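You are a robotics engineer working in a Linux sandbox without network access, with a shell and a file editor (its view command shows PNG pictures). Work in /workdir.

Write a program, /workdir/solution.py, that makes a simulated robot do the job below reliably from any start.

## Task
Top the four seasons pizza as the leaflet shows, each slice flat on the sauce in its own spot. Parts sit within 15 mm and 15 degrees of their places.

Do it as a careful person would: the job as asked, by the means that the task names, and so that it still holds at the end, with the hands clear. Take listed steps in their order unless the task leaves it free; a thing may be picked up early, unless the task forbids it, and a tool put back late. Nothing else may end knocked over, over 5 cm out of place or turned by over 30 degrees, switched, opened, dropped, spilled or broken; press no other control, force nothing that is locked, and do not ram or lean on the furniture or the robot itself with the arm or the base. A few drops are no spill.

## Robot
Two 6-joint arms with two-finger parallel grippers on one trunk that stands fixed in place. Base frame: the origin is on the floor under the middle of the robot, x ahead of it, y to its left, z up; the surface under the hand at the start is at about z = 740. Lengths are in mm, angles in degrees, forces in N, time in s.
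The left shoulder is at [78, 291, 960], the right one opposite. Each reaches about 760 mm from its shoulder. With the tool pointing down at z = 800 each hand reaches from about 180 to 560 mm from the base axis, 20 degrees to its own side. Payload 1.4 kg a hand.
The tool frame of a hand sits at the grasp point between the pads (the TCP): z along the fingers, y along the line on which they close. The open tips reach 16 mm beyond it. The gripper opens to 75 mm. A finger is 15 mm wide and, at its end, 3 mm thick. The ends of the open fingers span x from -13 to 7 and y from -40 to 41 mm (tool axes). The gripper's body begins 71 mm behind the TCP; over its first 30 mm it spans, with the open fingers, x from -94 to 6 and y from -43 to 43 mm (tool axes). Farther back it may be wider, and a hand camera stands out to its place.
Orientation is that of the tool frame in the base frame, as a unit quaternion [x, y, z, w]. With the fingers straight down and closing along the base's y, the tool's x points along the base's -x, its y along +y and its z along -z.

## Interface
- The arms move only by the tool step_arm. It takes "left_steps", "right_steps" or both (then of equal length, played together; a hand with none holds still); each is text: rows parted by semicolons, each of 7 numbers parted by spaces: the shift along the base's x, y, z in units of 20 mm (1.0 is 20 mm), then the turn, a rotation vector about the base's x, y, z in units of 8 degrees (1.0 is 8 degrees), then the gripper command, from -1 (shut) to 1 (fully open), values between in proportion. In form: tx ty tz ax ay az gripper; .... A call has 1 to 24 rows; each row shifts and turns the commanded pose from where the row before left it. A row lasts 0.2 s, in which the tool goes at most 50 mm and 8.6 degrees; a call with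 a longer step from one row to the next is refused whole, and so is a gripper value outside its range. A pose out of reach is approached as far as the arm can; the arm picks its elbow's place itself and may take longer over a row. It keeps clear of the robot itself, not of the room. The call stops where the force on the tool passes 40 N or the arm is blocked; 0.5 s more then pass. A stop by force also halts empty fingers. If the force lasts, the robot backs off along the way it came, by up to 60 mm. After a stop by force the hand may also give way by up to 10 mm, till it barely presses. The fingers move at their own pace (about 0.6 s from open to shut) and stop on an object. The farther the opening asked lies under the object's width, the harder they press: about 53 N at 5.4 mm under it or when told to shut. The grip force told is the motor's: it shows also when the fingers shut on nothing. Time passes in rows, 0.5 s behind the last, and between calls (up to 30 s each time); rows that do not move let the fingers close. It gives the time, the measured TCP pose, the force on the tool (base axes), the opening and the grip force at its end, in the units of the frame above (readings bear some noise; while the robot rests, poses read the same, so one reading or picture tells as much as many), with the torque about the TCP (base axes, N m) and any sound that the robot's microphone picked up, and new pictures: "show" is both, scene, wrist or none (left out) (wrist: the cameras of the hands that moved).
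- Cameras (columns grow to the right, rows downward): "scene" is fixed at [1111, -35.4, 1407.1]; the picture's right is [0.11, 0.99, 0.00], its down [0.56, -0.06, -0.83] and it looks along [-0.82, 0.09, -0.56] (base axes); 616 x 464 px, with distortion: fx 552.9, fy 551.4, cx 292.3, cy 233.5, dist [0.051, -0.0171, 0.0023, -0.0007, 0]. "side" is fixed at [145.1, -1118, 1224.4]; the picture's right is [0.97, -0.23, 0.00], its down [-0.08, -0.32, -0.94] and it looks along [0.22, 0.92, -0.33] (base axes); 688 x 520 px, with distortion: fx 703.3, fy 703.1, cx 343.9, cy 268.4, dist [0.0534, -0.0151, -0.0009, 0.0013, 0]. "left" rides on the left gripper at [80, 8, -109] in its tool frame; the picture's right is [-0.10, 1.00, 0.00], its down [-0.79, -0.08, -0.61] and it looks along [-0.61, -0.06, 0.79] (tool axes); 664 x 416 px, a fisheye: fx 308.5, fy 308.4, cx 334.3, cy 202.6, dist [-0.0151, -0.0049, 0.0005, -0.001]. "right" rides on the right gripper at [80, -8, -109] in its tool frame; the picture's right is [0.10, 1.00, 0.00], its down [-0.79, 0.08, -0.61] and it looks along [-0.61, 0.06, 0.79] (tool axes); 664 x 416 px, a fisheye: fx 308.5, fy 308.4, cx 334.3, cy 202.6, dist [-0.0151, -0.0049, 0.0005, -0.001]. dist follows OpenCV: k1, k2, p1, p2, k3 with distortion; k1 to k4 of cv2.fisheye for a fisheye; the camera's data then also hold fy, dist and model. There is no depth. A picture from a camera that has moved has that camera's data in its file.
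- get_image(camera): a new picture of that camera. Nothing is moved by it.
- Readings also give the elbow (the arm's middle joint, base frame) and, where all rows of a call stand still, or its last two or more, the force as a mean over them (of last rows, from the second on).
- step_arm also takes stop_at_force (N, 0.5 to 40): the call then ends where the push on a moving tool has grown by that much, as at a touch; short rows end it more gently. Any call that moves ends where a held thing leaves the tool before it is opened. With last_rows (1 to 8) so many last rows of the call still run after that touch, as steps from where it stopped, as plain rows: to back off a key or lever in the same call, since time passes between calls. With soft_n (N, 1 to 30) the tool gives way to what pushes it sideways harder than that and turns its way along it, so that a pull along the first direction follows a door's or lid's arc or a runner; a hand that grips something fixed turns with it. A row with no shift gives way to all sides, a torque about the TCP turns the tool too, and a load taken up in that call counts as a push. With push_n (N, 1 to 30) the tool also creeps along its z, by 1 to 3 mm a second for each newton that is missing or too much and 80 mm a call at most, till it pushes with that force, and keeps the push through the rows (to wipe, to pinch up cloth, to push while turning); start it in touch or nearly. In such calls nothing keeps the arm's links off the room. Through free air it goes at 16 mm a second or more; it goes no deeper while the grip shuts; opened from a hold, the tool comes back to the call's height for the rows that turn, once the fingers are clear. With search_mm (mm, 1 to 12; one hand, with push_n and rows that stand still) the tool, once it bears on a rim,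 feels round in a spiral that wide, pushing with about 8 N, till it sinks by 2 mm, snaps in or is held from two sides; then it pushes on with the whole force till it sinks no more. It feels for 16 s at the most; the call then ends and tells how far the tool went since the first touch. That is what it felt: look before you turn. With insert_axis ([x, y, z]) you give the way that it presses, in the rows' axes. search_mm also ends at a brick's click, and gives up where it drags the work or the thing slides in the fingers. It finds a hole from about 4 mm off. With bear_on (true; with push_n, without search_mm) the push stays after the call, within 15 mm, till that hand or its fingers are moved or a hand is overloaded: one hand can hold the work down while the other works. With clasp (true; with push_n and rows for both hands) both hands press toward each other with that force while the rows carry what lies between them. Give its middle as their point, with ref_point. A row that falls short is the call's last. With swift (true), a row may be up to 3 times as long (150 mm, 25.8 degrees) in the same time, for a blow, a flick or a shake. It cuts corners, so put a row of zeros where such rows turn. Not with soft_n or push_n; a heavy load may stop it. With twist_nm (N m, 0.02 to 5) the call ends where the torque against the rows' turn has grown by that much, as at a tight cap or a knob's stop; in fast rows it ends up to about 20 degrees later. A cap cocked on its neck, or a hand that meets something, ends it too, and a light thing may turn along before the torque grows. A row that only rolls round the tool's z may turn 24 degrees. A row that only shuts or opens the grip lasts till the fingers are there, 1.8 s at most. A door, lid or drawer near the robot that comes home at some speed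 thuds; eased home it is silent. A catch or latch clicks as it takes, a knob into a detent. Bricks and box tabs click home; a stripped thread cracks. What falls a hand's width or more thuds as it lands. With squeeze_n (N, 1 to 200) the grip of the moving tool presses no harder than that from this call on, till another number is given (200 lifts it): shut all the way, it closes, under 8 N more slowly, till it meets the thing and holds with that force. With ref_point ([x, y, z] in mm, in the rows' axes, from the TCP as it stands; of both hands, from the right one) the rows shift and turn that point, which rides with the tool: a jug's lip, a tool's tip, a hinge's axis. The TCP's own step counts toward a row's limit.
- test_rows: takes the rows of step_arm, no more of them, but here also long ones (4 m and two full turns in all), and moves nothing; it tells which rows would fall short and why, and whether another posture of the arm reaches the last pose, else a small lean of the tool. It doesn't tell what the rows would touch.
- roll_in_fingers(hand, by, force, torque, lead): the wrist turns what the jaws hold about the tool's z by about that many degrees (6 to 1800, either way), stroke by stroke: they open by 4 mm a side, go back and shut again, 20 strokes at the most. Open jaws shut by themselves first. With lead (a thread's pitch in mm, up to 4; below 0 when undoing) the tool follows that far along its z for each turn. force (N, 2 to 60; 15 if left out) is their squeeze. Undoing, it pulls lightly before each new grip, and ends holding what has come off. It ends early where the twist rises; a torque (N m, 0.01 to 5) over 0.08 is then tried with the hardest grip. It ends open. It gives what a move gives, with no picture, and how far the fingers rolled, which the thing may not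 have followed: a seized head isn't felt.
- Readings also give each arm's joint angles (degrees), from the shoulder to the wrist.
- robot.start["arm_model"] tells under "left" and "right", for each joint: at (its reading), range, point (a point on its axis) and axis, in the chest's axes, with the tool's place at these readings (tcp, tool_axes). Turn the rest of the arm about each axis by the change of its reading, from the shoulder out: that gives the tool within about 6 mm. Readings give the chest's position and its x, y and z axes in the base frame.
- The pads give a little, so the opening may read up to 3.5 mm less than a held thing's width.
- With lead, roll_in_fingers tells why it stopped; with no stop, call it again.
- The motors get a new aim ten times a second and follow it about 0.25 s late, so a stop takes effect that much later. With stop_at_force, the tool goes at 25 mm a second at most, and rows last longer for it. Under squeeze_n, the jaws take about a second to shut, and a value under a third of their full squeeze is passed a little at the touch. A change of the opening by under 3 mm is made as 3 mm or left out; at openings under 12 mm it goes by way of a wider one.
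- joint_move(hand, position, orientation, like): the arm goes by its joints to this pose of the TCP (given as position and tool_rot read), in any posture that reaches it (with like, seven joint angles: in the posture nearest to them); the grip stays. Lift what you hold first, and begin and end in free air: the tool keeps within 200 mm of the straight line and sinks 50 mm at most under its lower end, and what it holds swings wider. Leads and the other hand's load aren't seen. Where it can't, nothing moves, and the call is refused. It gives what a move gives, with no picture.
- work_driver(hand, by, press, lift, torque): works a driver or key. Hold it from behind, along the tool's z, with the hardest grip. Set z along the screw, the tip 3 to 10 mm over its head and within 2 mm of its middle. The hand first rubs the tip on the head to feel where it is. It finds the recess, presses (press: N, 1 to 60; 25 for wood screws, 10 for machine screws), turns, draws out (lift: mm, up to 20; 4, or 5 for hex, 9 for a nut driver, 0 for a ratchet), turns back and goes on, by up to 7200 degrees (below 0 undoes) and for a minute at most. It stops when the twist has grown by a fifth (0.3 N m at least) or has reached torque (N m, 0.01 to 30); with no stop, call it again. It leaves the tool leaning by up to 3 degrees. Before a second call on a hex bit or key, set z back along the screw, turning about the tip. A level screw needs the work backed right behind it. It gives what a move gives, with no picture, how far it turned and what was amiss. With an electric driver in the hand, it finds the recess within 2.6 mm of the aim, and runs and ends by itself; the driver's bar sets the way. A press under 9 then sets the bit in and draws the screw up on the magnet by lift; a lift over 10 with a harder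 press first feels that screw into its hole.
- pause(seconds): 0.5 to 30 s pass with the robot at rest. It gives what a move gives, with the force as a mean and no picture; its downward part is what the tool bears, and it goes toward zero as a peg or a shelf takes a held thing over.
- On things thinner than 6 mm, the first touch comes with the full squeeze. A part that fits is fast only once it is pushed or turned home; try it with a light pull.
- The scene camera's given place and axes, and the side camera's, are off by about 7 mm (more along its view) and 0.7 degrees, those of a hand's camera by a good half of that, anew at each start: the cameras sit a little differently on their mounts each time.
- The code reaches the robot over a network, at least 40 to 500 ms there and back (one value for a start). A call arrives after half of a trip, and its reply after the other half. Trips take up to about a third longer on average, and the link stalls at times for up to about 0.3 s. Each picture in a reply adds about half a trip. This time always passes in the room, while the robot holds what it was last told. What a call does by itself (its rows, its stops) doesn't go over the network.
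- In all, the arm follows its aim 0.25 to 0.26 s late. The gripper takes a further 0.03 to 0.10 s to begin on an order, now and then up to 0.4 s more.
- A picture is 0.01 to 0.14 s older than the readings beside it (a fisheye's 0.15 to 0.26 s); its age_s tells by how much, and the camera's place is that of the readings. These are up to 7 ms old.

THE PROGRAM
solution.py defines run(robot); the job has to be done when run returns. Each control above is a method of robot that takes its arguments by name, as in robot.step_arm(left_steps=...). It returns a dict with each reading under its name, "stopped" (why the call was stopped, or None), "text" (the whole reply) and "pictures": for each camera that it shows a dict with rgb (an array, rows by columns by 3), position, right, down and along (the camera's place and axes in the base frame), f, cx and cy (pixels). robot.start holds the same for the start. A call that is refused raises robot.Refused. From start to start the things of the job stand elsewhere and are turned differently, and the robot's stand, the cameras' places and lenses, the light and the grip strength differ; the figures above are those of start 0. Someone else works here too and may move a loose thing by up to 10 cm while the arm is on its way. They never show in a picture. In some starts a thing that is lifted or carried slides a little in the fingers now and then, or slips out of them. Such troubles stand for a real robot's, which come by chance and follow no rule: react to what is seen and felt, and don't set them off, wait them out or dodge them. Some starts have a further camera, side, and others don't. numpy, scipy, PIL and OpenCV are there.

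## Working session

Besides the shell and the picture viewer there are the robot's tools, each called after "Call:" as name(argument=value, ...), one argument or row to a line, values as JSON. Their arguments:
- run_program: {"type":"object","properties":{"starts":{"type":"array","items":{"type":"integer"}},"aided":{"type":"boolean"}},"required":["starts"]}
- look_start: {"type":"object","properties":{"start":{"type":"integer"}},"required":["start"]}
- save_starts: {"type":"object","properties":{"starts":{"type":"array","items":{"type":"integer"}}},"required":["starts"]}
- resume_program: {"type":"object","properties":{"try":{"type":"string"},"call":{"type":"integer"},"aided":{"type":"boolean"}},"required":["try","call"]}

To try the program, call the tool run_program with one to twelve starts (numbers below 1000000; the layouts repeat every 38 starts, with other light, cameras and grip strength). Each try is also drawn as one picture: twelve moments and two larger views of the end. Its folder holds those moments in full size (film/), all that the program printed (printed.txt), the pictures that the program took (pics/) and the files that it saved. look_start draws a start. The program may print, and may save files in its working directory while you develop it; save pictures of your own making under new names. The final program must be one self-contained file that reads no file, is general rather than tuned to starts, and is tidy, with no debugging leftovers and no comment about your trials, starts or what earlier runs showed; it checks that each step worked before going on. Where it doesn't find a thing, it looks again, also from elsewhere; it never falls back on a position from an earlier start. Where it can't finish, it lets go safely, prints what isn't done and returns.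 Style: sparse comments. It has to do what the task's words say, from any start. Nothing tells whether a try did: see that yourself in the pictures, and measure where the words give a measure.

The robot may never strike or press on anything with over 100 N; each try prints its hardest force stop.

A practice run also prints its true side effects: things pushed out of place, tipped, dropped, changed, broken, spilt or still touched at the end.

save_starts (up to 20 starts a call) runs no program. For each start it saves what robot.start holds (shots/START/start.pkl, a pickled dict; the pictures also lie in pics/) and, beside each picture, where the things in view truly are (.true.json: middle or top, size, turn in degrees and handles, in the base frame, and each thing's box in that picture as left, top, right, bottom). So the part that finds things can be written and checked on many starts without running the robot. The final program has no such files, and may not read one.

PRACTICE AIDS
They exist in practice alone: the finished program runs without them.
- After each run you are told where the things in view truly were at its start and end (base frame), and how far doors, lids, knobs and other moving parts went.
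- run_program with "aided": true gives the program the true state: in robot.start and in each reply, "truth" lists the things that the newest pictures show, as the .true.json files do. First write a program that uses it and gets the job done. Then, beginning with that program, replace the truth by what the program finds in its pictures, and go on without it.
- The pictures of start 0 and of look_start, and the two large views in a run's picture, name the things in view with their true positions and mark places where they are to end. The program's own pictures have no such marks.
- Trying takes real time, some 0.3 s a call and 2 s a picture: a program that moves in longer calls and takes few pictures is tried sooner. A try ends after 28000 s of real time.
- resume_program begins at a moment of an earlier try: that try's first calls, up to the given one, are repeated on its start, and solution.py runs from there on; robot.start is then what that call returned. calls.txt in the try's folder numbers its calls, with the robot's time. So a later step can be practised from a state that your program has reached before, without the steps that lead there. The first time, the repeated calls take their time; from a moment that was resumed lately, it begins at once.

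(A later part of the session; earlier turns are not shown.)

```bash
cd /workdir && cat src/a_geom.py src/b_arm.py src/f_hand.py
```

```text
"""Tops the four seasons pizza as the leaflet shows.  Lengths in mm, base frame."""
import contextlib
import functools

import cv2
import numpy as np
from scipy.linalg import block_diag
from scipy.spatial.transform import Rotation

UP = np.array([0.0, 0.0, 1.0])


def polar(radius, degrees):
    a = np.radians(degrees)
    return np.stack([radius * np.cos(a), radius * np.sin(a)], axis=-1)


def bearing(v):
    return np.degrees(np.arctan2(v[..., 1], v[..., 0]))


def wrap(degrees):
    return (degrees + 180.0) % 360.0 - 180.0


def turned(points, degrees):
    c, s = polar(1.0, degrees)
    return np.asarray(points) @ np.array([[c, s], [-s, c]])


def lifted(xy, z):
    xy = np.asarray(xy, float)
    return np.concatenate([xy, np.broadcast_to(z, xy.shape[:-1])[..., None]], axis=-1)


def square(half, step):
    ticks = step * np.arange(-int(half / step), int(half / step) + 1)
    return np.stack(np.meshgrid(ticks, ticks, indexing="ij"), axis=-1)


def norm(v):
    return np.linalg.norm(v, axis=-1)


def unit(v):
    return v / np.maximum(norm(v), 1e-9)[..., None]


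def spin(vector):
    return cv2.Rodrigues(np.asarray(vector, float))[0]


def spin_of(matrix):
    return Rotation.from_matrix(matrix).as_rotvec()


def moved(pose, step):
    """The pose shifted by step[:3] and turned in place by step[3:] degrees."""
    return pose[0] + step[:3], spin(np.radians(step[3:])) @ pose[1]


def carry(lever):
    """Takes a body's small shift and turn to those of a point `lever` away on it."""
    matrix = np.eye(6)
    matrix[:3, 3:] = np.radians(np.cross(np.eye(3), lever)).T
    return matrix


def step_between(old, new):
    return np.r_[new[0] - old[0], np.degrees(spin_of(new[1] @ np.linalg.inv(old[1])))]


def joined(outer, inner):
    return outer[0] + outer[1] @ inner[0], outer[1] @ inner[1]


def inverted(pose):
    return -pose[0] @ pose[1], pose[1].T


def placed(pose, points):
    return pose[0] + np.asarray(points) @ pose[1].T


def attitude(yaw, pitch):
    """Tool axes with a level closing line, heading `yaw`, fingers `pitch` ahead of straight down."""
    return spin(UP * np.radians(yaw)) @ spin([0, -np.radians(pitch), 0]) @ np.diag([-1.0, 1.0, -1.0])


class Arm:
    """Kinematics of one arm: as its motors read, and as it truly stands."""

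    # Mean and spread of: joint zeros, sag, backlash, tool shift and turn, base shift and turn,
    # and what is left over in the present posture.
    ERROR_MEAN = np.r_[[0] * 6, 0, .05, .05, .04, .04, 0, -.12, 0, 0, -.02, -.06, -.05,
                       0, 0, -3, [0] * 3, 0, 0, -3, 0, -.8, 0, [0] * 6]
    ERROR_SPREAD = np.r_[.5, .6, .6, 3, 2.5, 3.5, 0, [.05] * 4, 0, [.04] * 6,
                         [1.5] * 3, [.4] * 3, 12, 6, 5, [.5] * 3, [.6] * 3, [.1] * 3]
    LINK_KG = np.array([0, 1.4, 1.0, 0.5, 0.4, 0.7])

    def __init__(self, start, side):
        model = start["arm_model"][side]
        chest, axes = np.array(start["chest position"]), np.array(start["chest axes"])
        self.joints = [i for i, (low, high) in enumerate(model["range"]) if high > low]
        self.rest = np.radians(model["at"])[self.joints]
        self.limits = np.radians(model["range"])[self.joints]
        self.points = np.array(model["point"])[self.joints] @ axes + chest
        self.axes = unit(np.array(model["axis"])[self.joints] @ axes)
        self.tcp = np.array(model["tcp"]) @ axes + chest
        self.tool = Rotation.from_matrix((np.array(model["tool_axes"]) @ axes).T).as_matrix()
        self.foot = self.points[0]

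    def forward(self, q):
        R, t, points, axes = np.eye(3), np.zeros(3), [], []
        for point, axis, angle in zip(self.points, self.axes, q - self.rest):
            points.append(R @ point + t)
            axes.append(R @ axis)
            R = R @ spin(axis * angle)
            t = points[-1] - R @ point
        return R @ self.tcp + t, R @ self.tool, np.array(points), np.array(axes)

    def slopes(self, q):
        """The tool's shift and turn for a degree of each joint."""
        t, _, points, axes = self.forward(q)
        return np.vstack([np.radians(np.cross(axes, t - points).T), axes.T])

    @staticmethod
    def sticking(q):
        """Degrees by which friction makes the joints trail their aim."""
        return np.array([0.17, 0.24 + 0.27 * q[1], 0.26, 0.22, 0.18, 0.2])

    def true_pose(self, q, slack, errors):
        """The tool's pose at these readings; `slack` is the way each joint last turned."""
        zeros, sag, play, at_tool, at_base, rest = errors.reshape(6, 6)
        t, R, points, axes = self.forward(q)
        middles = np.vstack([(points[:3] + points[1:4]) / 2, points[4:], t + R @ [-44, 0, -100]])
        levers = (middles[None] - points[:, None]) @ np.cross(np.eye(3), -0.00981 * UP)
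        torques = np.triu(np.einsum("jki,ji->jk", levers, axes)) @ self.LINK_KG
        t, R = self.forward(q + np.radians(zeros + sag * torques + play * slack))[:2]
        lean = spin(np.radians(at_base[3:]))
        t = lean @ (t + R @ at_tool[:3] - self.foot) + self.foot + at_base[:3] + rest[:3]
        return t, spin(np.radians(rest[3:])) @ lean @ R @ spin(np.radians(at_tool[3:]))

    def inverse(self, goal, slack, errors, margin):
        """Readings that truly give a pose, with the elbow bent and off the limits, or None."""
        low, high = self.limits.T + np.radians([[margin], [-margin]])
        low[2] = np.radians(24 + margin)
        heading = bearing(goal[0] - self.foot)
        roll = wrap(bearing(goal[1][:, 1]) - 90 - heading)
        q = np.radians([heading * self.axes[0, 2], 40, 70, 50, 90, roll * self.axes[5, 2]])
        nearest, weights = np.inf, np.repeat([1, 3.5], 3)
        for count in range(25):
            q = np.clip(q, low, high)
            miss = step_between(self.true_pose(q, slack, errors), goal) * weights
            if norm(miss) < 0.3:
                return q
            if count > 4 and norm(miss) > 0.9 * nearest:
                return None
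            nearest = norm(miss)
            J = np.degrees(self.slopes(q)) * weights[:, None]
            step = np.linalg.solve(J.T @ J + 25 * np.eye(6), J.T @ miss)
            q = q + step * min(1.0, 0.5 / abs(step).max())
        return None


def tool_pose(stance):
    """A stance is x and y between the pads, z of the fingertips, yaw and pitch."""
    R = attitude(*stance[3:])
    return stance[:3] - np.r_[(R @ PAD)[:2], min(R[2] @ NEAR_TIP, R[2] @ FAR_TIP)], R


def at_height(stance, z):
    return np.r_[stance[:2], z, stance[3:]]


def camera_pose(picture):
    axes = np.array([picture[key] for key in ("right", "down", "along")]).T
    return np.array(picture["position"]), Rotation.from_matrix(axes).as_matrix()


class Hand:
    """One arm, steered by where its fingers truly are."""

    def __init__(self, robot, side, world):
        self.robot, self.side, self.world = robot, side, world
        self.arm = Arm(robot.start, side)
        self.slots = np.arange(36) + 36 * (side == "right")
        self.outward = 1 if side == "left" else -1
        self.q, self.slack = self.arm.rest, np.zeros(6)
        self.read(robot.start)
        self.stay()
        self.opening, self.squeeze_limit = self.width, 200
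        self.held = self.hold = self.view = self.camera_slopes = None

        picture = robot.start["pictures"][side]
        self.mount = self.nominal = joined(inverted(self.reading), camera_pose(picture))
        self.mount_fits = []
        self.find_mount(picture)
        view = View(picture, joined(self.pose(), self.mount))
        view.cover_gripper(self.pose(), self.width)
        self.gains = view.white_balance(WORK_AREA.mean(0), TABLE)

    def read(self, reply):
        def value(name):
            return reply[f"{self.side}_{name}"]

        self.reading = np.array(value("position")), Rotation.from_quat(value("tool_rot")).as_matrix()
        self.width, self.squeeze = value("width"), value("finger_force")
        q = np.radians(value("joint angles"))[self.arm.joints]
        turn = np.degrees(q - self.q)
        self.q, self.slack = q, np.where(abs(turn) > 0.15, np.sign(turn), self.slack)
        self.world.drift(self, norm(turn))

    def pose(self, change=0):
        true = self.arm.true_pose(self.q, self.slack, self.world.errors[self.slots] + change)
        return moved(self.reading, step_between(self.arm.forward(self.q)[:2], true))

    def stay(self):
        """Takes the place where the hand has stopped as the one it was sent to."""
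        t, R = self.pose()
        angles = bearing(R[:, 1]) - 90, -np.degrees(np.arcsin(R[2, 0]))
        self.command = self.reading
        self.stance = self.unwound(np.r_[t - tool_pose(np.r_[0, 0, 0, angles])[0], angles])

    def heading(self, xy):
        return bearing(xy - self.arm.foot[:2])

    def unwound(self, stance):
        heading = self.heading(stance[:2])
        return np.r_[stance[:3], heading + wrap(stance[3] - heading), stance[4]]

    def reaches(self, stance):
        """Whether the arm can stand there, its camera clear of the trunk."""
        if abs(wrap(stance[3] - self.heading(stance[:2]))) > 100:
            return False
        goal = tool_pose(stance)
        q = self.arm.inverse(goal, 0, self.world.errors[self.slots], margin=4)
        return q is not None and all(norm(np.maximum(placed(pose, CAMERA_MIDDLE)[::2] - TRUNK_EDGE, 0)) > 42
                                     for pose in (goal, self.arm.forward(q)[:2]))

    def aim(self, stance, origin, again):
        """The reading at a stance, and the command that gets there from `origin` against friction."""
        goal, errors = tool_pose(stance), self.world.errors[self.slots]
        q = self.arm.inverse(goal, self.slack, errors, margin=0)
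        if q is None:
            return [moved(goal, step_between(self.pose(), self.reading))] * 2
        target, slopes = self.arm.forward(q)[:2], self.arm.slopes(q)
        way = np.clip(np.linalg.solve(slopes, step_between(origin, target)) / 0.15, -1, 1)
        target = moved(target, step_between(self.arm.true_pose(q, np.where(abs(way) < 1, self.slack, way), errors), goal))
        lead = self.arm.sticking(q)
        if again:
            lead = np.clip(np.sign(way) * np.linalg.solve(slopes, step_between(origin, self.command)), lead, lead + 0.3)
        return target, moved(target, slopes @ (lead * way))

    def send(self, poses, openings):
        """Commands a row for each pose. False if the robot stopped or fell short on the way."""
        rows = []
        for pose, opening in zip(poses, openings):
            step = step_between(self.command, pose) / np.repeat([20, 8], 3)
            rows.append(" ".join(f"{value:.4f}" for value in [*step, min(opening / 37.5 - 1, 1)]))
            self.command, self.opening = pose, opening
        for first in range(0, len(rows), 24):
            steps = {f"{self.side}_steps": ";".join(rows[first:first + 24])}
            reply = self.robot.step_arm(**steps, squeeze_n=self.squeeze_limit)
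            self.read(reply)
            if reply["stopped"] or f"{self.side} hand out of reach" in reply["text"]:
                self.stay()
                return False
        return True

    def move(self, *stances, pace=40, again=False):
        """Straight legs through the stances, at up to `pace` mm a row."""
        poses, target, command = [], self.reading, self.command
        for stance in stances:
            start, end = self.stance, self.unwound(stance)
            before = step_between(tool_pose(start), command)
            target, command = self.aim(end, target, again)
            after = step_between(tool_pose(end), command)
            whole = end - start
            effort = max(norm(whole[:3] + after[:3] - before[:3]) / pace, (norm(whole[3:]) + norm((after - before)[3:])) / 7.5)
            count = int(np.ceil(effort + min(2, 2 * effort - 0.6))) or 1
            speeds = np.minimum(np.minimum(np.arange(count) + 1, count - np.arange(count)), 3)
            poses += [moved(tool_pose(start + part * whole), before + part * (after - before))
                      for part in np.cumsum(speeds) / speeds.sum()]
            self.stance = end
        if not self.send(poses, [self.opening] * len(poses)):
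            return False
        if self.stance[2] > SAUCE + 12:  # in free air, a miss tells of an error in the command as known here
            self.command = moved(self.command, 0.15 * np.clip(step_between(target, self.reading), -4, 4))
        return True

    def miss(self):
        return step_between(self.pose(), tool_pose(self.stance))[:3]

    def shift(self, stance, within=1.5):
        """A short, slow and exact move. Gives the distance that is left."""
        for count in range(4):
            if not self.move(stance, pace=15, again=count > 0):
                return np.inf
            if norm(self.miss()) < within + 0.4 * count or self.miss()[2] < -6:
                break
        return norm(self.miss())

    def rise(self, z=CLEAR, pace=20):
        return self.stance[2] > z - 1 or self.move(at_height(self.stance, z), pace=pace)

    def travel(self, stance):
        """Up, across and down."""
        legs = [at_height(self.stance, CLEAR)] * int(self.stance[2] < CLEAR - 1)
        legs += [at_height(stance, CLEAR)] * int(stance[2] < CLEAR - 1)
        return self.move(*legs, stance, pace=30 if self.held else 45)

    def set_fingers(self, *openings):
        self.send([self.command] * len(openings), openings)

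    def open(self, opening):
        self.opening = opening
        for _ in range(3):
            if opening - self.width > 2 or self.width - opening > 3:
                self.set_fingers(opening)
        self.squeeze_limit = 200

    def shut(self):
        """Closes on the crust and keeps up a light squeeze. Gives the width of what is held."""
        self.squeeze_limit = 4
        for _ in range(3):
            self.set_fingers(0, 0, 0)
            if self.squeeze > 2:
                break
        return self.width

    def pinch(self, width):
        """Closes on a soft slice by the opening alone, since a set squeeze overshoots and dents it.

        The fingers make no small steps, so each tighter try comes by way of a wider opening.
        """
        opening = width - 1
        self.set_fingers(opening)
        while self.squeeze < 1.7 and opening > width - 6:
            opening -= min((3.1 - self.squeeze) / 1.7, 1.5)
            self.set_fingers(opening + 8.5, opening)
        return self.squeeze >= 1.7

    @property
    def holding(self):
        return self.squeeze > 0.6

    def find_mount(self, picture):
        """Tells from the fingers in its picture how the camera sits on the hand."""
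        fit = Fingers(self.width).locate(View(picture, self.nominal))
        if fit.support > 0.75:
            self.mount_fits.append(step_between(self.nominal, joined(inverted(fit.pose), self.nominal)))
            self.mount = moved(self.nominal, np.median(self.mount_fits, axis=0))

    def look(self, picture=None):
        picture = picture or self.robot.get_image(camera=self.side)["pictures"][self.side]
        self.reading = joined(camera_pose(picture), inverted(self.nominal))
        if len(self.mount_fits) < 5 and self.width > 70:
            self.find_mount(picture)
        tool = self.pose()
        view = self.view = View(picture, joined(tool, self.mount), self.gains)
        view.cover_gripper(tool, self.width)
        self.camera_slopes = 100 * np.array([step_between(view.pose, joined(self.pose(change), self.mount))
                                             for change in 0.01 * np.eye(36)]).T
        if self.held:
            self.check_hold(view, tool)
        self.world.observe(self)

    def check_hold(self, view, tool):
        """Measures how the held slice, which gives a little, sits between the fingers."""
        thing, across = self.held, tool[1][:, 1]
        t, R = thing.pose = joined(tool, self.hold)
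        natural = np.ptp(thing.shape.footprint @ (across @ R)[:2])
        squash = np.eye(3) - np.clip(1 - (self.width + 1) / natural, 0, 0.2) * np.outer(across, across)
        guess = t, squash @ R
        fit = (thing.shape.measure(view, guess, (2, 2, 1.5, 4, 4, 6))
               or thing.shape.measure(view, thing.shape.align(view, guess), (5, 5, 3, 12, 12, 12)))
        if fit and norm(fit.pose[0] - t) < 15:
            thing.pose = fit.pose[0], Rotation.from_matrix(np.linalg.solve(squash, fit.pose[1])).as_matrix()
            thing.sightings = [(view, thing.pose)]
            self.hold = joined(inverted(tool), thing.pose)
        view.cover(thing.hull(), 3)
```

```bash
cd /workdir && cat src/g_job.py src/z_dev.py
```

```text
TURNS = np.arange(-180, 180, 10.0)
PITCHES = (14, 20, 26, 31, 36, 40)


def crowding(gap, wanted):
    return np.maximum(wanted - gap, 0) ** 2


class Grip:
    """A slice between the pads, with the hand turned by `turn` against it."""

    def __init__(self, shape, turn):
        outline = turned(shape.footprint, -turn)
        across = outline[:, 1]
        along = sum(outline[abs(across - end) < 0.5, 0].mean() for end in (across.min(), across.max()))
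        self.turn, self.width = turn, np.ptp(across)
        self.middle = turned(np.array([along, across.min() + across.max()]) / 2, turn)

    def fingers(self, play):
        """Points of the fingertips in the slice's frame, opened by `play` a side."""
        points = [[x, side * (self.width / 2 + y)] for x in (-10, -4, 3, 10)
                  for y in (0, play + 3.5) for side in (1, -1)]
        return self.middle + turned(points, self.turn)

    def stance(self, xy, yaw, z, pitch):
        return np.r_[xy + turned(self.middle, yaw), z, yaw + self.turn, pitch]


class Spot:
    """A place of the leaflet, which goes with the base."""

    def __init__(self, world, shape, offset):
        self.world, self.shape, self.offset = world, shape, offset

    @property
    def yaw(self):
        return self.world.base.yaw + LEAFLET_UP

    @property
    def xy(self):
        return self.world.base.xy + turned(self.offset, self.yaw)

    def holds(self, thing):
        flat = abs(thing.floor - self.world.base.pose[0][2]) < 3.5 and thing.pose[1][2, 2] > np.cos(np.radians(7))
        upright = thing.shape is not MUSHROOM or abs(wrap(thing.yaw - self.yaw)) < 9
        return thing.shape is self.shape and norm(thing.xy - self.xy) < 10.5 and flat and upright

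    def blocked_by(self, thing):
        return thing.distance(self.xy) < self.shape.radius - 8

    def filled(self):
        return self.world.base is not None and any(map(self.holds, self.world.things))


class Job:
    def __init__(self, robot):
        self.world = World()
        self.hands = [Hand(robot, side, self.world) for side in ("left", "right")]
        self.spots = [Spot(self.world, shape, polar(*place)) for shape, places in LEAFLET for place in places]
        self.busy = list(self.hands)

    def use(self, hand):
        """Parks the other hand out of the way."""
        for other in self.busy:
            if other is not hand:
                other.travel(np.array([300, 420 * other.outward, 900, 0, 0]))
        self.busy = [hand]
        return hand

    def nearest_hands(self, xy):
        return sorted(self.hands, key=lambda hand: norm(xy - hand.arm.foot[:2]) - 60 * (hand in self.busy))

    def open_spots(self):
        return [spot for spot in self.spots if not spot.filled()]

    def spot_for(self, thing):
        """The first open spot of a slice's kind on which no other lies."""
        others = [other for other in self.spare(self.world.toppings()) if other is not thing]
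        free = [spot for spot in self.open_spots()
                if spot.shape is thing.shape and not any(map(spot.blocked_by, others))]
        return min(free, key=lambda spot: not spot.blocked_by(thing), default=None)

    def spare(self, things):
        return [thing for thing in things if not any(spot.holds(thing) for spot in self.spots)]

    def look_from(self, hand, *stance):
        stance = np.array(stance, float)
        if not hand.reaches(stance):
            return False
        hand.opening = 75
        self.use(hand).travel(stance)
        hand.look()
        return True

    def search(self, hands, found):
        """Looks over the table, ever more closely, till `found` says so."""
        rounds = [[(420, 300, 860, 8), (520, 330, 850, 20), (280, 260, 870, 0)],
                  [(300, 450, 850, 0), (450, 450, 840, 14), (450, 130, 850, 14), (280, 80, 850, 0)],
                  [(x, y, 830, 14 + (x > 400) * 10) for y in (440, 300, 160, 20) for x in (310, 400, 490)]]
        for places in rounds:
            for hand in hands:
                for x, y, z, pitch in places:
                    if found():
                        return True
                    y *= hand.outward
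                    self.look_from(hand, x, y, z, hand.heading(np.array([x, y])) / 2, pitch)
        return bool(found())

    def look_at_base(self, hand, xy, slant=0):
        """A picture of the whole base from above."""
        yaw = hand.heading(xy) + slant
        return any(self.look_from(hand, *xy - polar(back, yaw), z, yaw, pitch) for back, z, pitch
                   in ((55, 865, 10), (70, 855, 14), (90, 850, 20), (110, 845, 26), (140, 845, 32)))

    def find_base(self, near=None):
        """Takes the base's pose afresh, from close by."""
        world = self.world
        for slant in (0, 0, 30, -30):
            if near is None:
                if not self.search(self.hands, lambda: world.base):
                    return False
                near = world.base.xy
            world.forget_base()
            for hand in self.nearest_hands(near):
                if not world.base:
                    self.look_at_base(hand, near, slant)
            if world.base and norm(world.base.xy - near) < 45:
                return True
            near = world.base.xy if world.base else None
        return world.base is not None

    def seat(self):
        """Where the base is to lie: the middle of its board, as nearly as the arms' reach allows."""
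        middle = (self.world.all_of(BOARD) or [self.world.base])[0].xy
        places = middle + square(90, 3).reshape(-1, 2)
        reach = [norm(places + spot.offset - self.hands[spot.shape not in (TOMATO, MUSHROOM)].arm.foot[:2])
                 for spot in self.spots]
        return places[(norm(places - middle) + 10 * np.maximum(np.max(reach, axis=0) - 635, 0)).argmin()]

    def plan_stroke(self, seat):
        """The best way to slide the base by its crust: a hand and its stances.

        Drawn sideways by the crust, the base turns about a point beyond its middle.
        """
        base, pivot = self.world.base, 80
        to_turn = wrap(-LEAFLET_UP - base.yaw)
        side, turn, pull = np.mgrid[0:360:10, -50:51:2.5, -50:101:4].reshape(3, -1)

        def middle(part, i=slice(None)):
            half = side[i] + part * turn[i] / 2
            swing = 2 * pivot * np.sin(np.radians(part * turn[i] / 2))
            return base.xy + polar(part * pull[i], half) + polar(swing, half + 90)

        off = norm(middle(1) - seat)
        cost = abs(to_turn - turn) + 0.6 * off + 3 * np.maximum(off - 40, 0) + 0.05 * np.maximum(-pull, 0)
        best = [np.flatnonzero(side == one)[np.argsort(cost[side == one])[[0, 30, 120]]] for one in np.unique(side)]
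        plans = []
        for i in np.ravel(best):
            parts = np.linspace(0, 1, 4)
            path = middle(parts, i) + polar(115, side[i] + parts * turn[i])
            z = placed(base.pose, lifted(polar(105, side[i] - base.yaw), 0))[2] + 1.5
            inner = base.xy + polar(96, side[i] + np.array([-5, 0, 5]))
            if self.world.room(inner, z, base).min() < 4 or path[:, 0].max() > seat[0] + 140:
                continue
            for hand in self.hands:
                yaws = side[i] + parts * turn[i] + 90
                yaws += 180 * (abs(wrap(yaws.mean() - hand.heading(path.mean(0)))) > 90)
                plans += [(cost[i] + 0.1 * pitch + 2 * (hand not in self.busy), hand,
                           np.c_[lifted(path, z), yaws, [pitch] * 4]) for pitch in PITCHES[::2]]
        for _, hand, stances in sorted(plans, key=lambda plan: plan[0]):
            if all(map(hand.reaches, stances[[0, 3, 1]])):
                return hand, stances
        return None

    def stroke(self, hand, stances):
        """Pinches the crust and slides the base. Gives where its middle should now be."""
        base = self.world.base
        before = base.pose[0]
        hand.opening = 38
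        self.use(hand).travel(at_height(stances[0], stances[0, 2] + 22))
        hand.open(38)
        hand.look()
        if base not in self.world.things or norm(base.pose[0] - before) > 12:
            return base.xy
        stances = stances + np.r_[base.pose[0] - before, 0, 0]
        end = base.xy
        if hand.shift(stances[0], 2) < 4 and 9 < hand.shut() < 25:
            hand.move(*stances[1:], pace=20)
            end = hand.stance[:2] + turned(base.xy - stances[0, :2], hand.stance[3] - stances[0, 3])
        hand.open(32)
        hand.rise()
        return end

    def seat_base(self):
        """Slides and turns the base till it lies on its board the way up that the leaflet shows."""
        for _ in range(14):
            if not self.world.base:
                return False
            base, seat = self.world.base, self.seat()
            if norm(base.xy - seat) < 9 and abs(wrap(base.yaw + LEAFLET_UP)) < 5:
                return True
            plan = self.plan_stroke(seat)
            if not plan or not self.find_base(self.stroke(*plan)):
                return False
        return False

    def pick_costs(self, thing, grips):
        points = thing.xy + turned([grip.fingers(4) for grip in grips], thing.yaw)
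        room = self.world.room(points, thing.floor + 3, thing).min(-1)
        widths = np.array([grip.width for grip in grips])
        cost = crowding(room, 5) + 1000 * (widths > widths.min() + 1.8)
        if thing not in self.world.toppings():
            rims = [thing.room_to_rims(points, view, pose[0]).min(-1) for view, pose in thing.sightings]
            cost += np.mean(crowding(np.array(rims), 5), axis=0) if rims else 0
        cost += (30 * polar(1, TURNS + thing.yaw + 90) @ thing.pose[1][:2, 2]) ** 2
        for yaw in thing.failed_yaws:
            cost += 40 * (abs(wrap(2 * (TURNS + thing.yaw - yaw))) < 50)
        return cost

    def place_costs(self, spot, grips, without=None):
        """For each grip: how crowded the best place round the spot is, and that place."""
        shifts = square(7, 1).reshape(-1, 2)
        places = spot.xy + shifts[norm(shifts) < 7.1]
        outline = places[:, None] + turned(spot.shape.footprint, spot.yaw)
        cost = 2 * crowding(self.world.room(outline, SAUCE + 3, without).min(-1), 6)
        cost += 0.25 * norm(places - spot.xy) ** 2
        for other in self.spots:
            if other is not spot and norm(other.xy - spot.xy) < 65 and not other.filled():
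                cost += 0.5 * crowding(other.shape.distance(turned(outline - other.xy, -other.yaw)).min(-1), 8)
        best = np.argsort(cost)[:40]
        fingers = places[best, None] + turned([grip.fingers(2) for grip in grips], spot.yaw)[:, None]
        cost = cost[best] + crowding(self.world.room(fingers, SAUCE + 3, without).min(-1), 4)
        return cost.min(1), places[best[cost.argmin(1)]]

    def plan_transfer(self, thing, spot, hands):
        """The hand, pitch and grip that best take a slice to a spot."""
        grips = [Grip(thing.shape, turn) for turn in TURNS]
        picking, placing = self.pick_costs(thing, grips), self.place_costs(spot, grips, thing)[0]
        twist = abs(wrap(TURNS[:, None] - TURNS)) * (thing.shape is MUSHROOM)
        plans = []
        for hand in hands:
            strain = [(wrap(TURNS + at.yaw - hand.heading(at.xy)) / 40) ** 2 for at in (thing, spot)]
            if norm(hand.stance[:2] - thing.xy) < 25:
                strain[0] += 5 * (abs(wrap(TURNS + thing.yaw - hand.stance[3])) > 6)
            cost = (picking + strain[0])[:, None] + placing + strain[1] + np.where(twist > 0, 300 + 5 * twist, 0)
            pairs = np.argwhere((cost < 1000) & (strain[0] < 12)[:, None] & (strain[1] < 7))
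            plans += [(cost[i, j] + 0.4 * pitch, hand, pitch, i, j) for i, j in pairs for pitch in PITCHES]

        @functools.cache
        def reaches(hand, pitch, i, at):
            return hand.reaches(grips[i].stance(at.xy, at.yaw, (thing.floor if at is thing else SAUCE) + 3, pitch))

        for _, hand, pitch, i, j in sorted(plans, key=lambda plan: plan[0]):
            if reaches(hand, pitch, i, thing) and reaches(hand, pitch, j, spot):
                return hand, pitch, grips[i]
        return None

    def hover(self, thing, spot):
        """Brings a hand over a slice and looks at it. Gives the hand, pitch and grip, or None."""
        hands, hand = self.nearest_hands(thing.xy), None
        for count in range(4):
            plan = self.plan_transfer(thing, spot, hands)
            if not plan:
                break
            _, pitch, grip = plan
            stance = grip.stance(thing.xy, thing.yaw, max(thing.pose[0][2] + 18, SAUCE + 16), pitch)
            if hand and thing.seen_in(hand.view) and (count > 2 or norm(hand.unwound(stance) - hand.stance) < 18):
                return plan
            hand = self.use(plan[0])
            hands, hand.opening = [hand], grip.width + 9
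            hand.travel(stance)
            hand.look()
            if thing not in self.world.things or not self.world.base:
                return None
        thing.failed_yaws.append(hand.stance[3] if hand else 0)
        return None

    def pick(self, thing, spot):
        """Takes up a slice. Gives the hand that holds it, or None."""
        plan = self.hover(thing, spot)
        if not plan:
            return None
        hand, pitch, grip = plan
        stance = grip.stance(thing.xy, thing.yaw, thing.floor + 2.5, pitch)
        hand.open(grip.width + 9)
        thing.failed_yaws.append(stance[3])
        if (hand.shift(at_height(stance, thing.pose[0][2] + 4), 2) < 4 and hand.shift(stance) < 3
                and hand.pinch(grip.width)):
            t, R = joined(inverted(hand.pose()), thing.pose)
            t[1] = turned(-grip.middle, -grip.turn)[1]
            hand.held, hand.hold = thing, (t, R)
            self.world.forget(thing)
            return hand
        hand.open(grip.width + 9)
        hand.rise()
        hand.look()
        return None

    def landing(self, hand, spot):
        """The stance that stands the held slice in its spot, or None if there is no way."""
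        base, shape, pitch = self.world.base, hand.held.shape, hand.stance[4]
        in_hand = -bearing((attitude(0, pitch) @ hand.hold[1])[:, 0])
        twists = np.array([0, -4, 4, -8, 8]) if shape is MUSHROOM else TURNS
        turns = twists + (in_hand if shape is MUSHROOM else hand.stance[3] - spot.yaw)
        costs, places = self.place_costs(spot, [Grip(shape, turn) for turn in turns])
        costs += (wrap(spot.yaw + turns - hand.heading(spot.xy)) / 40) ** 2
        if shape is MUSHROOM:
            costs += 3 * twists ** 2
        elif norm(hand.stance[:2] - spot.xy) < 25:
            costs += 5 * (twists != 0)
        for i in np.argsort(costs):
            stance = np.r_[0, 0, 0, spot.yaw + turns[i], pitch]
            pose = joined(tool_pose(stance), hand.hold)
            lowest = placed(pose, lifted(shape.footprint, -shape.height))[:, 2].min()
            sauce = placed(base.pose, lifted(turned(places[i] - base.xy, -base.yaw), 0))[2]
            stance[:3] = *places[i] - pose[0][:2], sauce + np.clip(-lowest - SINK / 2, 1, 6)
            if hand.reaches(stance):
                return hand.unwound(stance)
        return None

    def let_go(self, hand):
        thing, hand.held = hand.held, None
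        thing.pose = joined(hand.pose(), hand.hold)
        hand.open(hand.opening + 8)
        hand.rise(pace=15)
        return thing

    def place(self, hand, spot):
        """Carries the held slice to a spot and lets it go there, else puts it back."""
        world, shape = self.world, hand.held.shape
        origin, looked = hand.stance, False
        for count in range(5):
            stance = self.landing(hand, spot) if world.base and hand.holding else None
            if stance is None:
                break
            above = at_height(stance, stance[2] + 16)
            if not looked or norm(above - hand.stance) > 8:
                looked = hand.travel(above) and hand.holding
                if looked:
                    hand.look()
                    spot = world.base and self.spot_for(hand.held)
                    if not spot:
                        break
                continue
            aside = norm(step_between(hand.pose(), tool_pose(above))[:2])
            if (aside < 1.2 or hand.shift(above, 1.2) < 4) and hand.holding:
                hand.shift(stance)
                thing = self.let_go(hand)
                top = world.base.pose[0][2] - SINK + shape.height
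                world.lay(shape, (lifted(thing.xy, top), spin(UP * np.radians(thing.yaw))))
                hand.look()
                return
        if hand.holding:
            hand.travel(at_height(origin, origin[2] + 1))
        self.let_go(hand)
        hand.opening = 75
        hand.move(at_height(hand.stance, 835))
        hand.look()

    def next_slice(self):
        """The slice to move next: one that lies in the way of the leaflet's next step, else one for it."""
        world, shape = self.world, self.open_spots()[0].shape
        spots = [spot for spot in self.open_spots() if spot.shape is shape]
        strays = [thing for thing in self.spare(world.toppings())
                  if thing.shape is shape or any(spot.blocked_by(thing) for spot in spots)]
        for thing in sorted(strays, key=lambda thing: -thing.floor):
            if self.spot_for(thing):
                return thing
        hands = self.hands if shape in (TOMATO, MUSHROOM) else self.hands[::-1]
        self.search(hands, lambda: not world.base or self.spare(world.all_of(shape)))
        return min(self.spare(world.all_of(shape)) if world.base else [], default=None,
                   key=lambda thing: norm(thing.xy - spots[0].xy) + 300 * len(thing.failed_yaws))

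    def work(self):
        world = self.world
        for _ in range(26):
            if not world.base:
                if not self.find_base():
                    return
                self.look_at_base(next(hand for hand in self.hands if hand not in self.busy), world.base.xy)
                self.seat_base()
            elif self.open_spots():
                thing = self.next_slice()
                spot = thing and self.spot_for(thing)
                hand = spot and self.pick(thing, spot)
                if hand:
                    self.place(hand, spot)
                elif world.base and not spot:
                    return
            else:
                self.look_at_base(self.nearest_hands(world.base.xy)[0], world.base.xy)
                if not self.open_spots():
                    return


def run(robot):
    job = Job(robot)
    job.work()
    job.use(None)
    missing = [spot.shape.name for spot in job.open_spots()]
    print("Not done: " + ", ".join(missing) if missing else "The pizza is topped.")


# ---- development harness (not in the final program)
import pickle, traceback, functools, time as _time
_run = run
_log, _calls, _truth, _lines = [], [], {}, []
def _say(*a):
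    _lines.append(' '.join(str(x) for x in a))
class _Proxy:
    def __init__(s, r):
        s._r, s.Refused = r, r.Refused
        s.start = s._note('start', {}, r.start)
    def _note(s, name, kw, reply):
        _log.append((name, kw, reply)); _calls.append(_time.time())
        if reply.get('stopped'): _say('   STOP', len(_log) - 1, reply['stopped'][:90])
        return {k: v for k, v in reply.items() if k != 'truth'}
    def __getattr__(s, name):
        return lambda **kw: s._note(name, kw, getattr(s._r, name)(**kw))
def _fmt(x):
    if isinstance(x, dict): return ''
    if isinstance(x, Hand): return x.side[0].upper()
    if isinstance(x, Thing): return x.shape.name[:4] + str(np.round(x.pose[0]).astype(int).tolist())
    if isinstance(x, Spot): return 'spot' + str(np.round(x.offset).astype(int).tolist())
    if isinstance(x, Grip): return 'g%d' % x.turn
    if isinstance(x, (np.ndarray, float)): return str(np.round(x, 1).tolist()).replace(' ', '')
    if isinstance(x, (list, tuple)): return '(' + ' '.join(map(_fmt, x)) + ')'
    return getattr(x, 'name', None) or ('f' if callable(x) else str(x))
def _trace(cls, name, extra=None):
    f = getattr(cls, name)
    def g(s, *a, **k):
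        n, args = len(_log), _fmt(a); out = f(s, *a, **k)
        _say(n, '%.0fs' % next((r['time'] for _, _, r in _log[::-1] if 'time' in r), 0), name, args, '->', _fmt(out), extra(s, *a) if extra else '', '+%d' % (len(_log) - n))
        return out
    setattr(cls, name, g)
def _errs(hand, *a):
    T = _log and _log[-1][2].get("truth") or []; out = []; w = hand.world
    for t in w.things + ([hand.held] if hand.held else []):
        if not t.seen_in(hand.view):
            if t.misses or t is hand.held: out.append(t.shape.name[:3] + '-miss')
            continue
        c = [x for x in T if t.shape.name in x['name']]
        if not c: out.append(t.shape.name[:3]); continue
        x = min(c, key=lambda x: norm(t.xy - x['centre'][:2])); d = t.xy - x['centre'][:2]
        z = t.pose[0][2] - (x['foot_top_z'][1] - 9 * (t.shape is BASE))
        out.append('%s%s(%.0f,%.0f,%.0f%s)' % ('H' * (t is hand.held), t.shape.name[:3], *d, z, ',%.0f' % wrap(t.yaw - x['yaw'] - 90 * (t.shape is MUSHROOM)) if t.shape in (BASE, MUSHROOM) else ''))
    return hand.side[0].upper() + ' ' + ' '.join(out)
for _n in ('stroke', 'seat_base', 'plan_transfer', 'pick', 'place', 'find_base', 'seat', 'landing'): _trace(Job, _n)
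_trace(Hand, 'look', _errs); _trace(Hand, 'shut'); _trace(Hand, 'set_fingers', lambda h, *a: 'w%.1f F%.1f' % (h.width, h.squeeze)); _trace(Hand, 'shift'); _trace(Hand, 'move', lambda h, *a: _fmt(h.miss()) + (' F%.1f' % h.squeeze if h.held else '')); _trace(World, 'forget_base')
def _verdict():
    T = next((r['truth'] for _, _, r in _log[::-1] if r.get('truth')), None)
    if not T: return 'no truth'
    b = [t for t in T if t['name'] == 'pizza base']
    if not b: return 'no base'
    b = b[0]; out = []; worst = 0
    for shape, places in LEAFLET:
        c = [t for t in T if shape.name in t['name']]
        for p in places:
            xy = b['centre'][:2] + turned(polar(*p), b['yaw'] + 90)
            t = min(c, key=lambda t: norm(xy - t['centre'][:2]), default=None)
            if t is None: out.append('none'); worst = 99; continue
            d = norm(xy - t['centre'][:2]); dz = t['foot_top_z'][0] - 760; a = wrap(t['yaw'] - b['yaw']) * (shape is MUSHROOM)
            out.append('%.0f' % d + ('z%d' % dz if abs(dz) > 1 else '') + ('t%d' % t['tilt'] if t['tilt'] > 2 else '') + ('/%d' % a if shape is MUSHROOM else ''))
            worst = max(worst, d, abs(a), t['tilt'], 5 * abs(dz))
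    return ('OK ' if worst < 15 else 'FAIL ') + ' '.join(out) + ' yaw %d' % b['yaw']
def run(robot):
    t0 = _time.time(); p = _Proxy(robot)
    try: _run(p)
    except Exception: _say(traceback.format_exc()); print(traceback.format_exc()[-600:])
    finally:
        if 'truth' in robot.start: p.get_image(camera='scene')
        print(_verdict(), 'calls', len(_log), 'pics', sum(n == 'get_image' for n, _, _ in _log), 'real %.0f' % (_time.time() - t0))
        open('trace.txt', 'w').write('\n'.join(_lines) + '\n' + _verdict() + '\n')
        pickle.dump(_log, open('log.pkl', 'wb')); pickle.dump(_calls, open('times.pkl', 'wb'))
```

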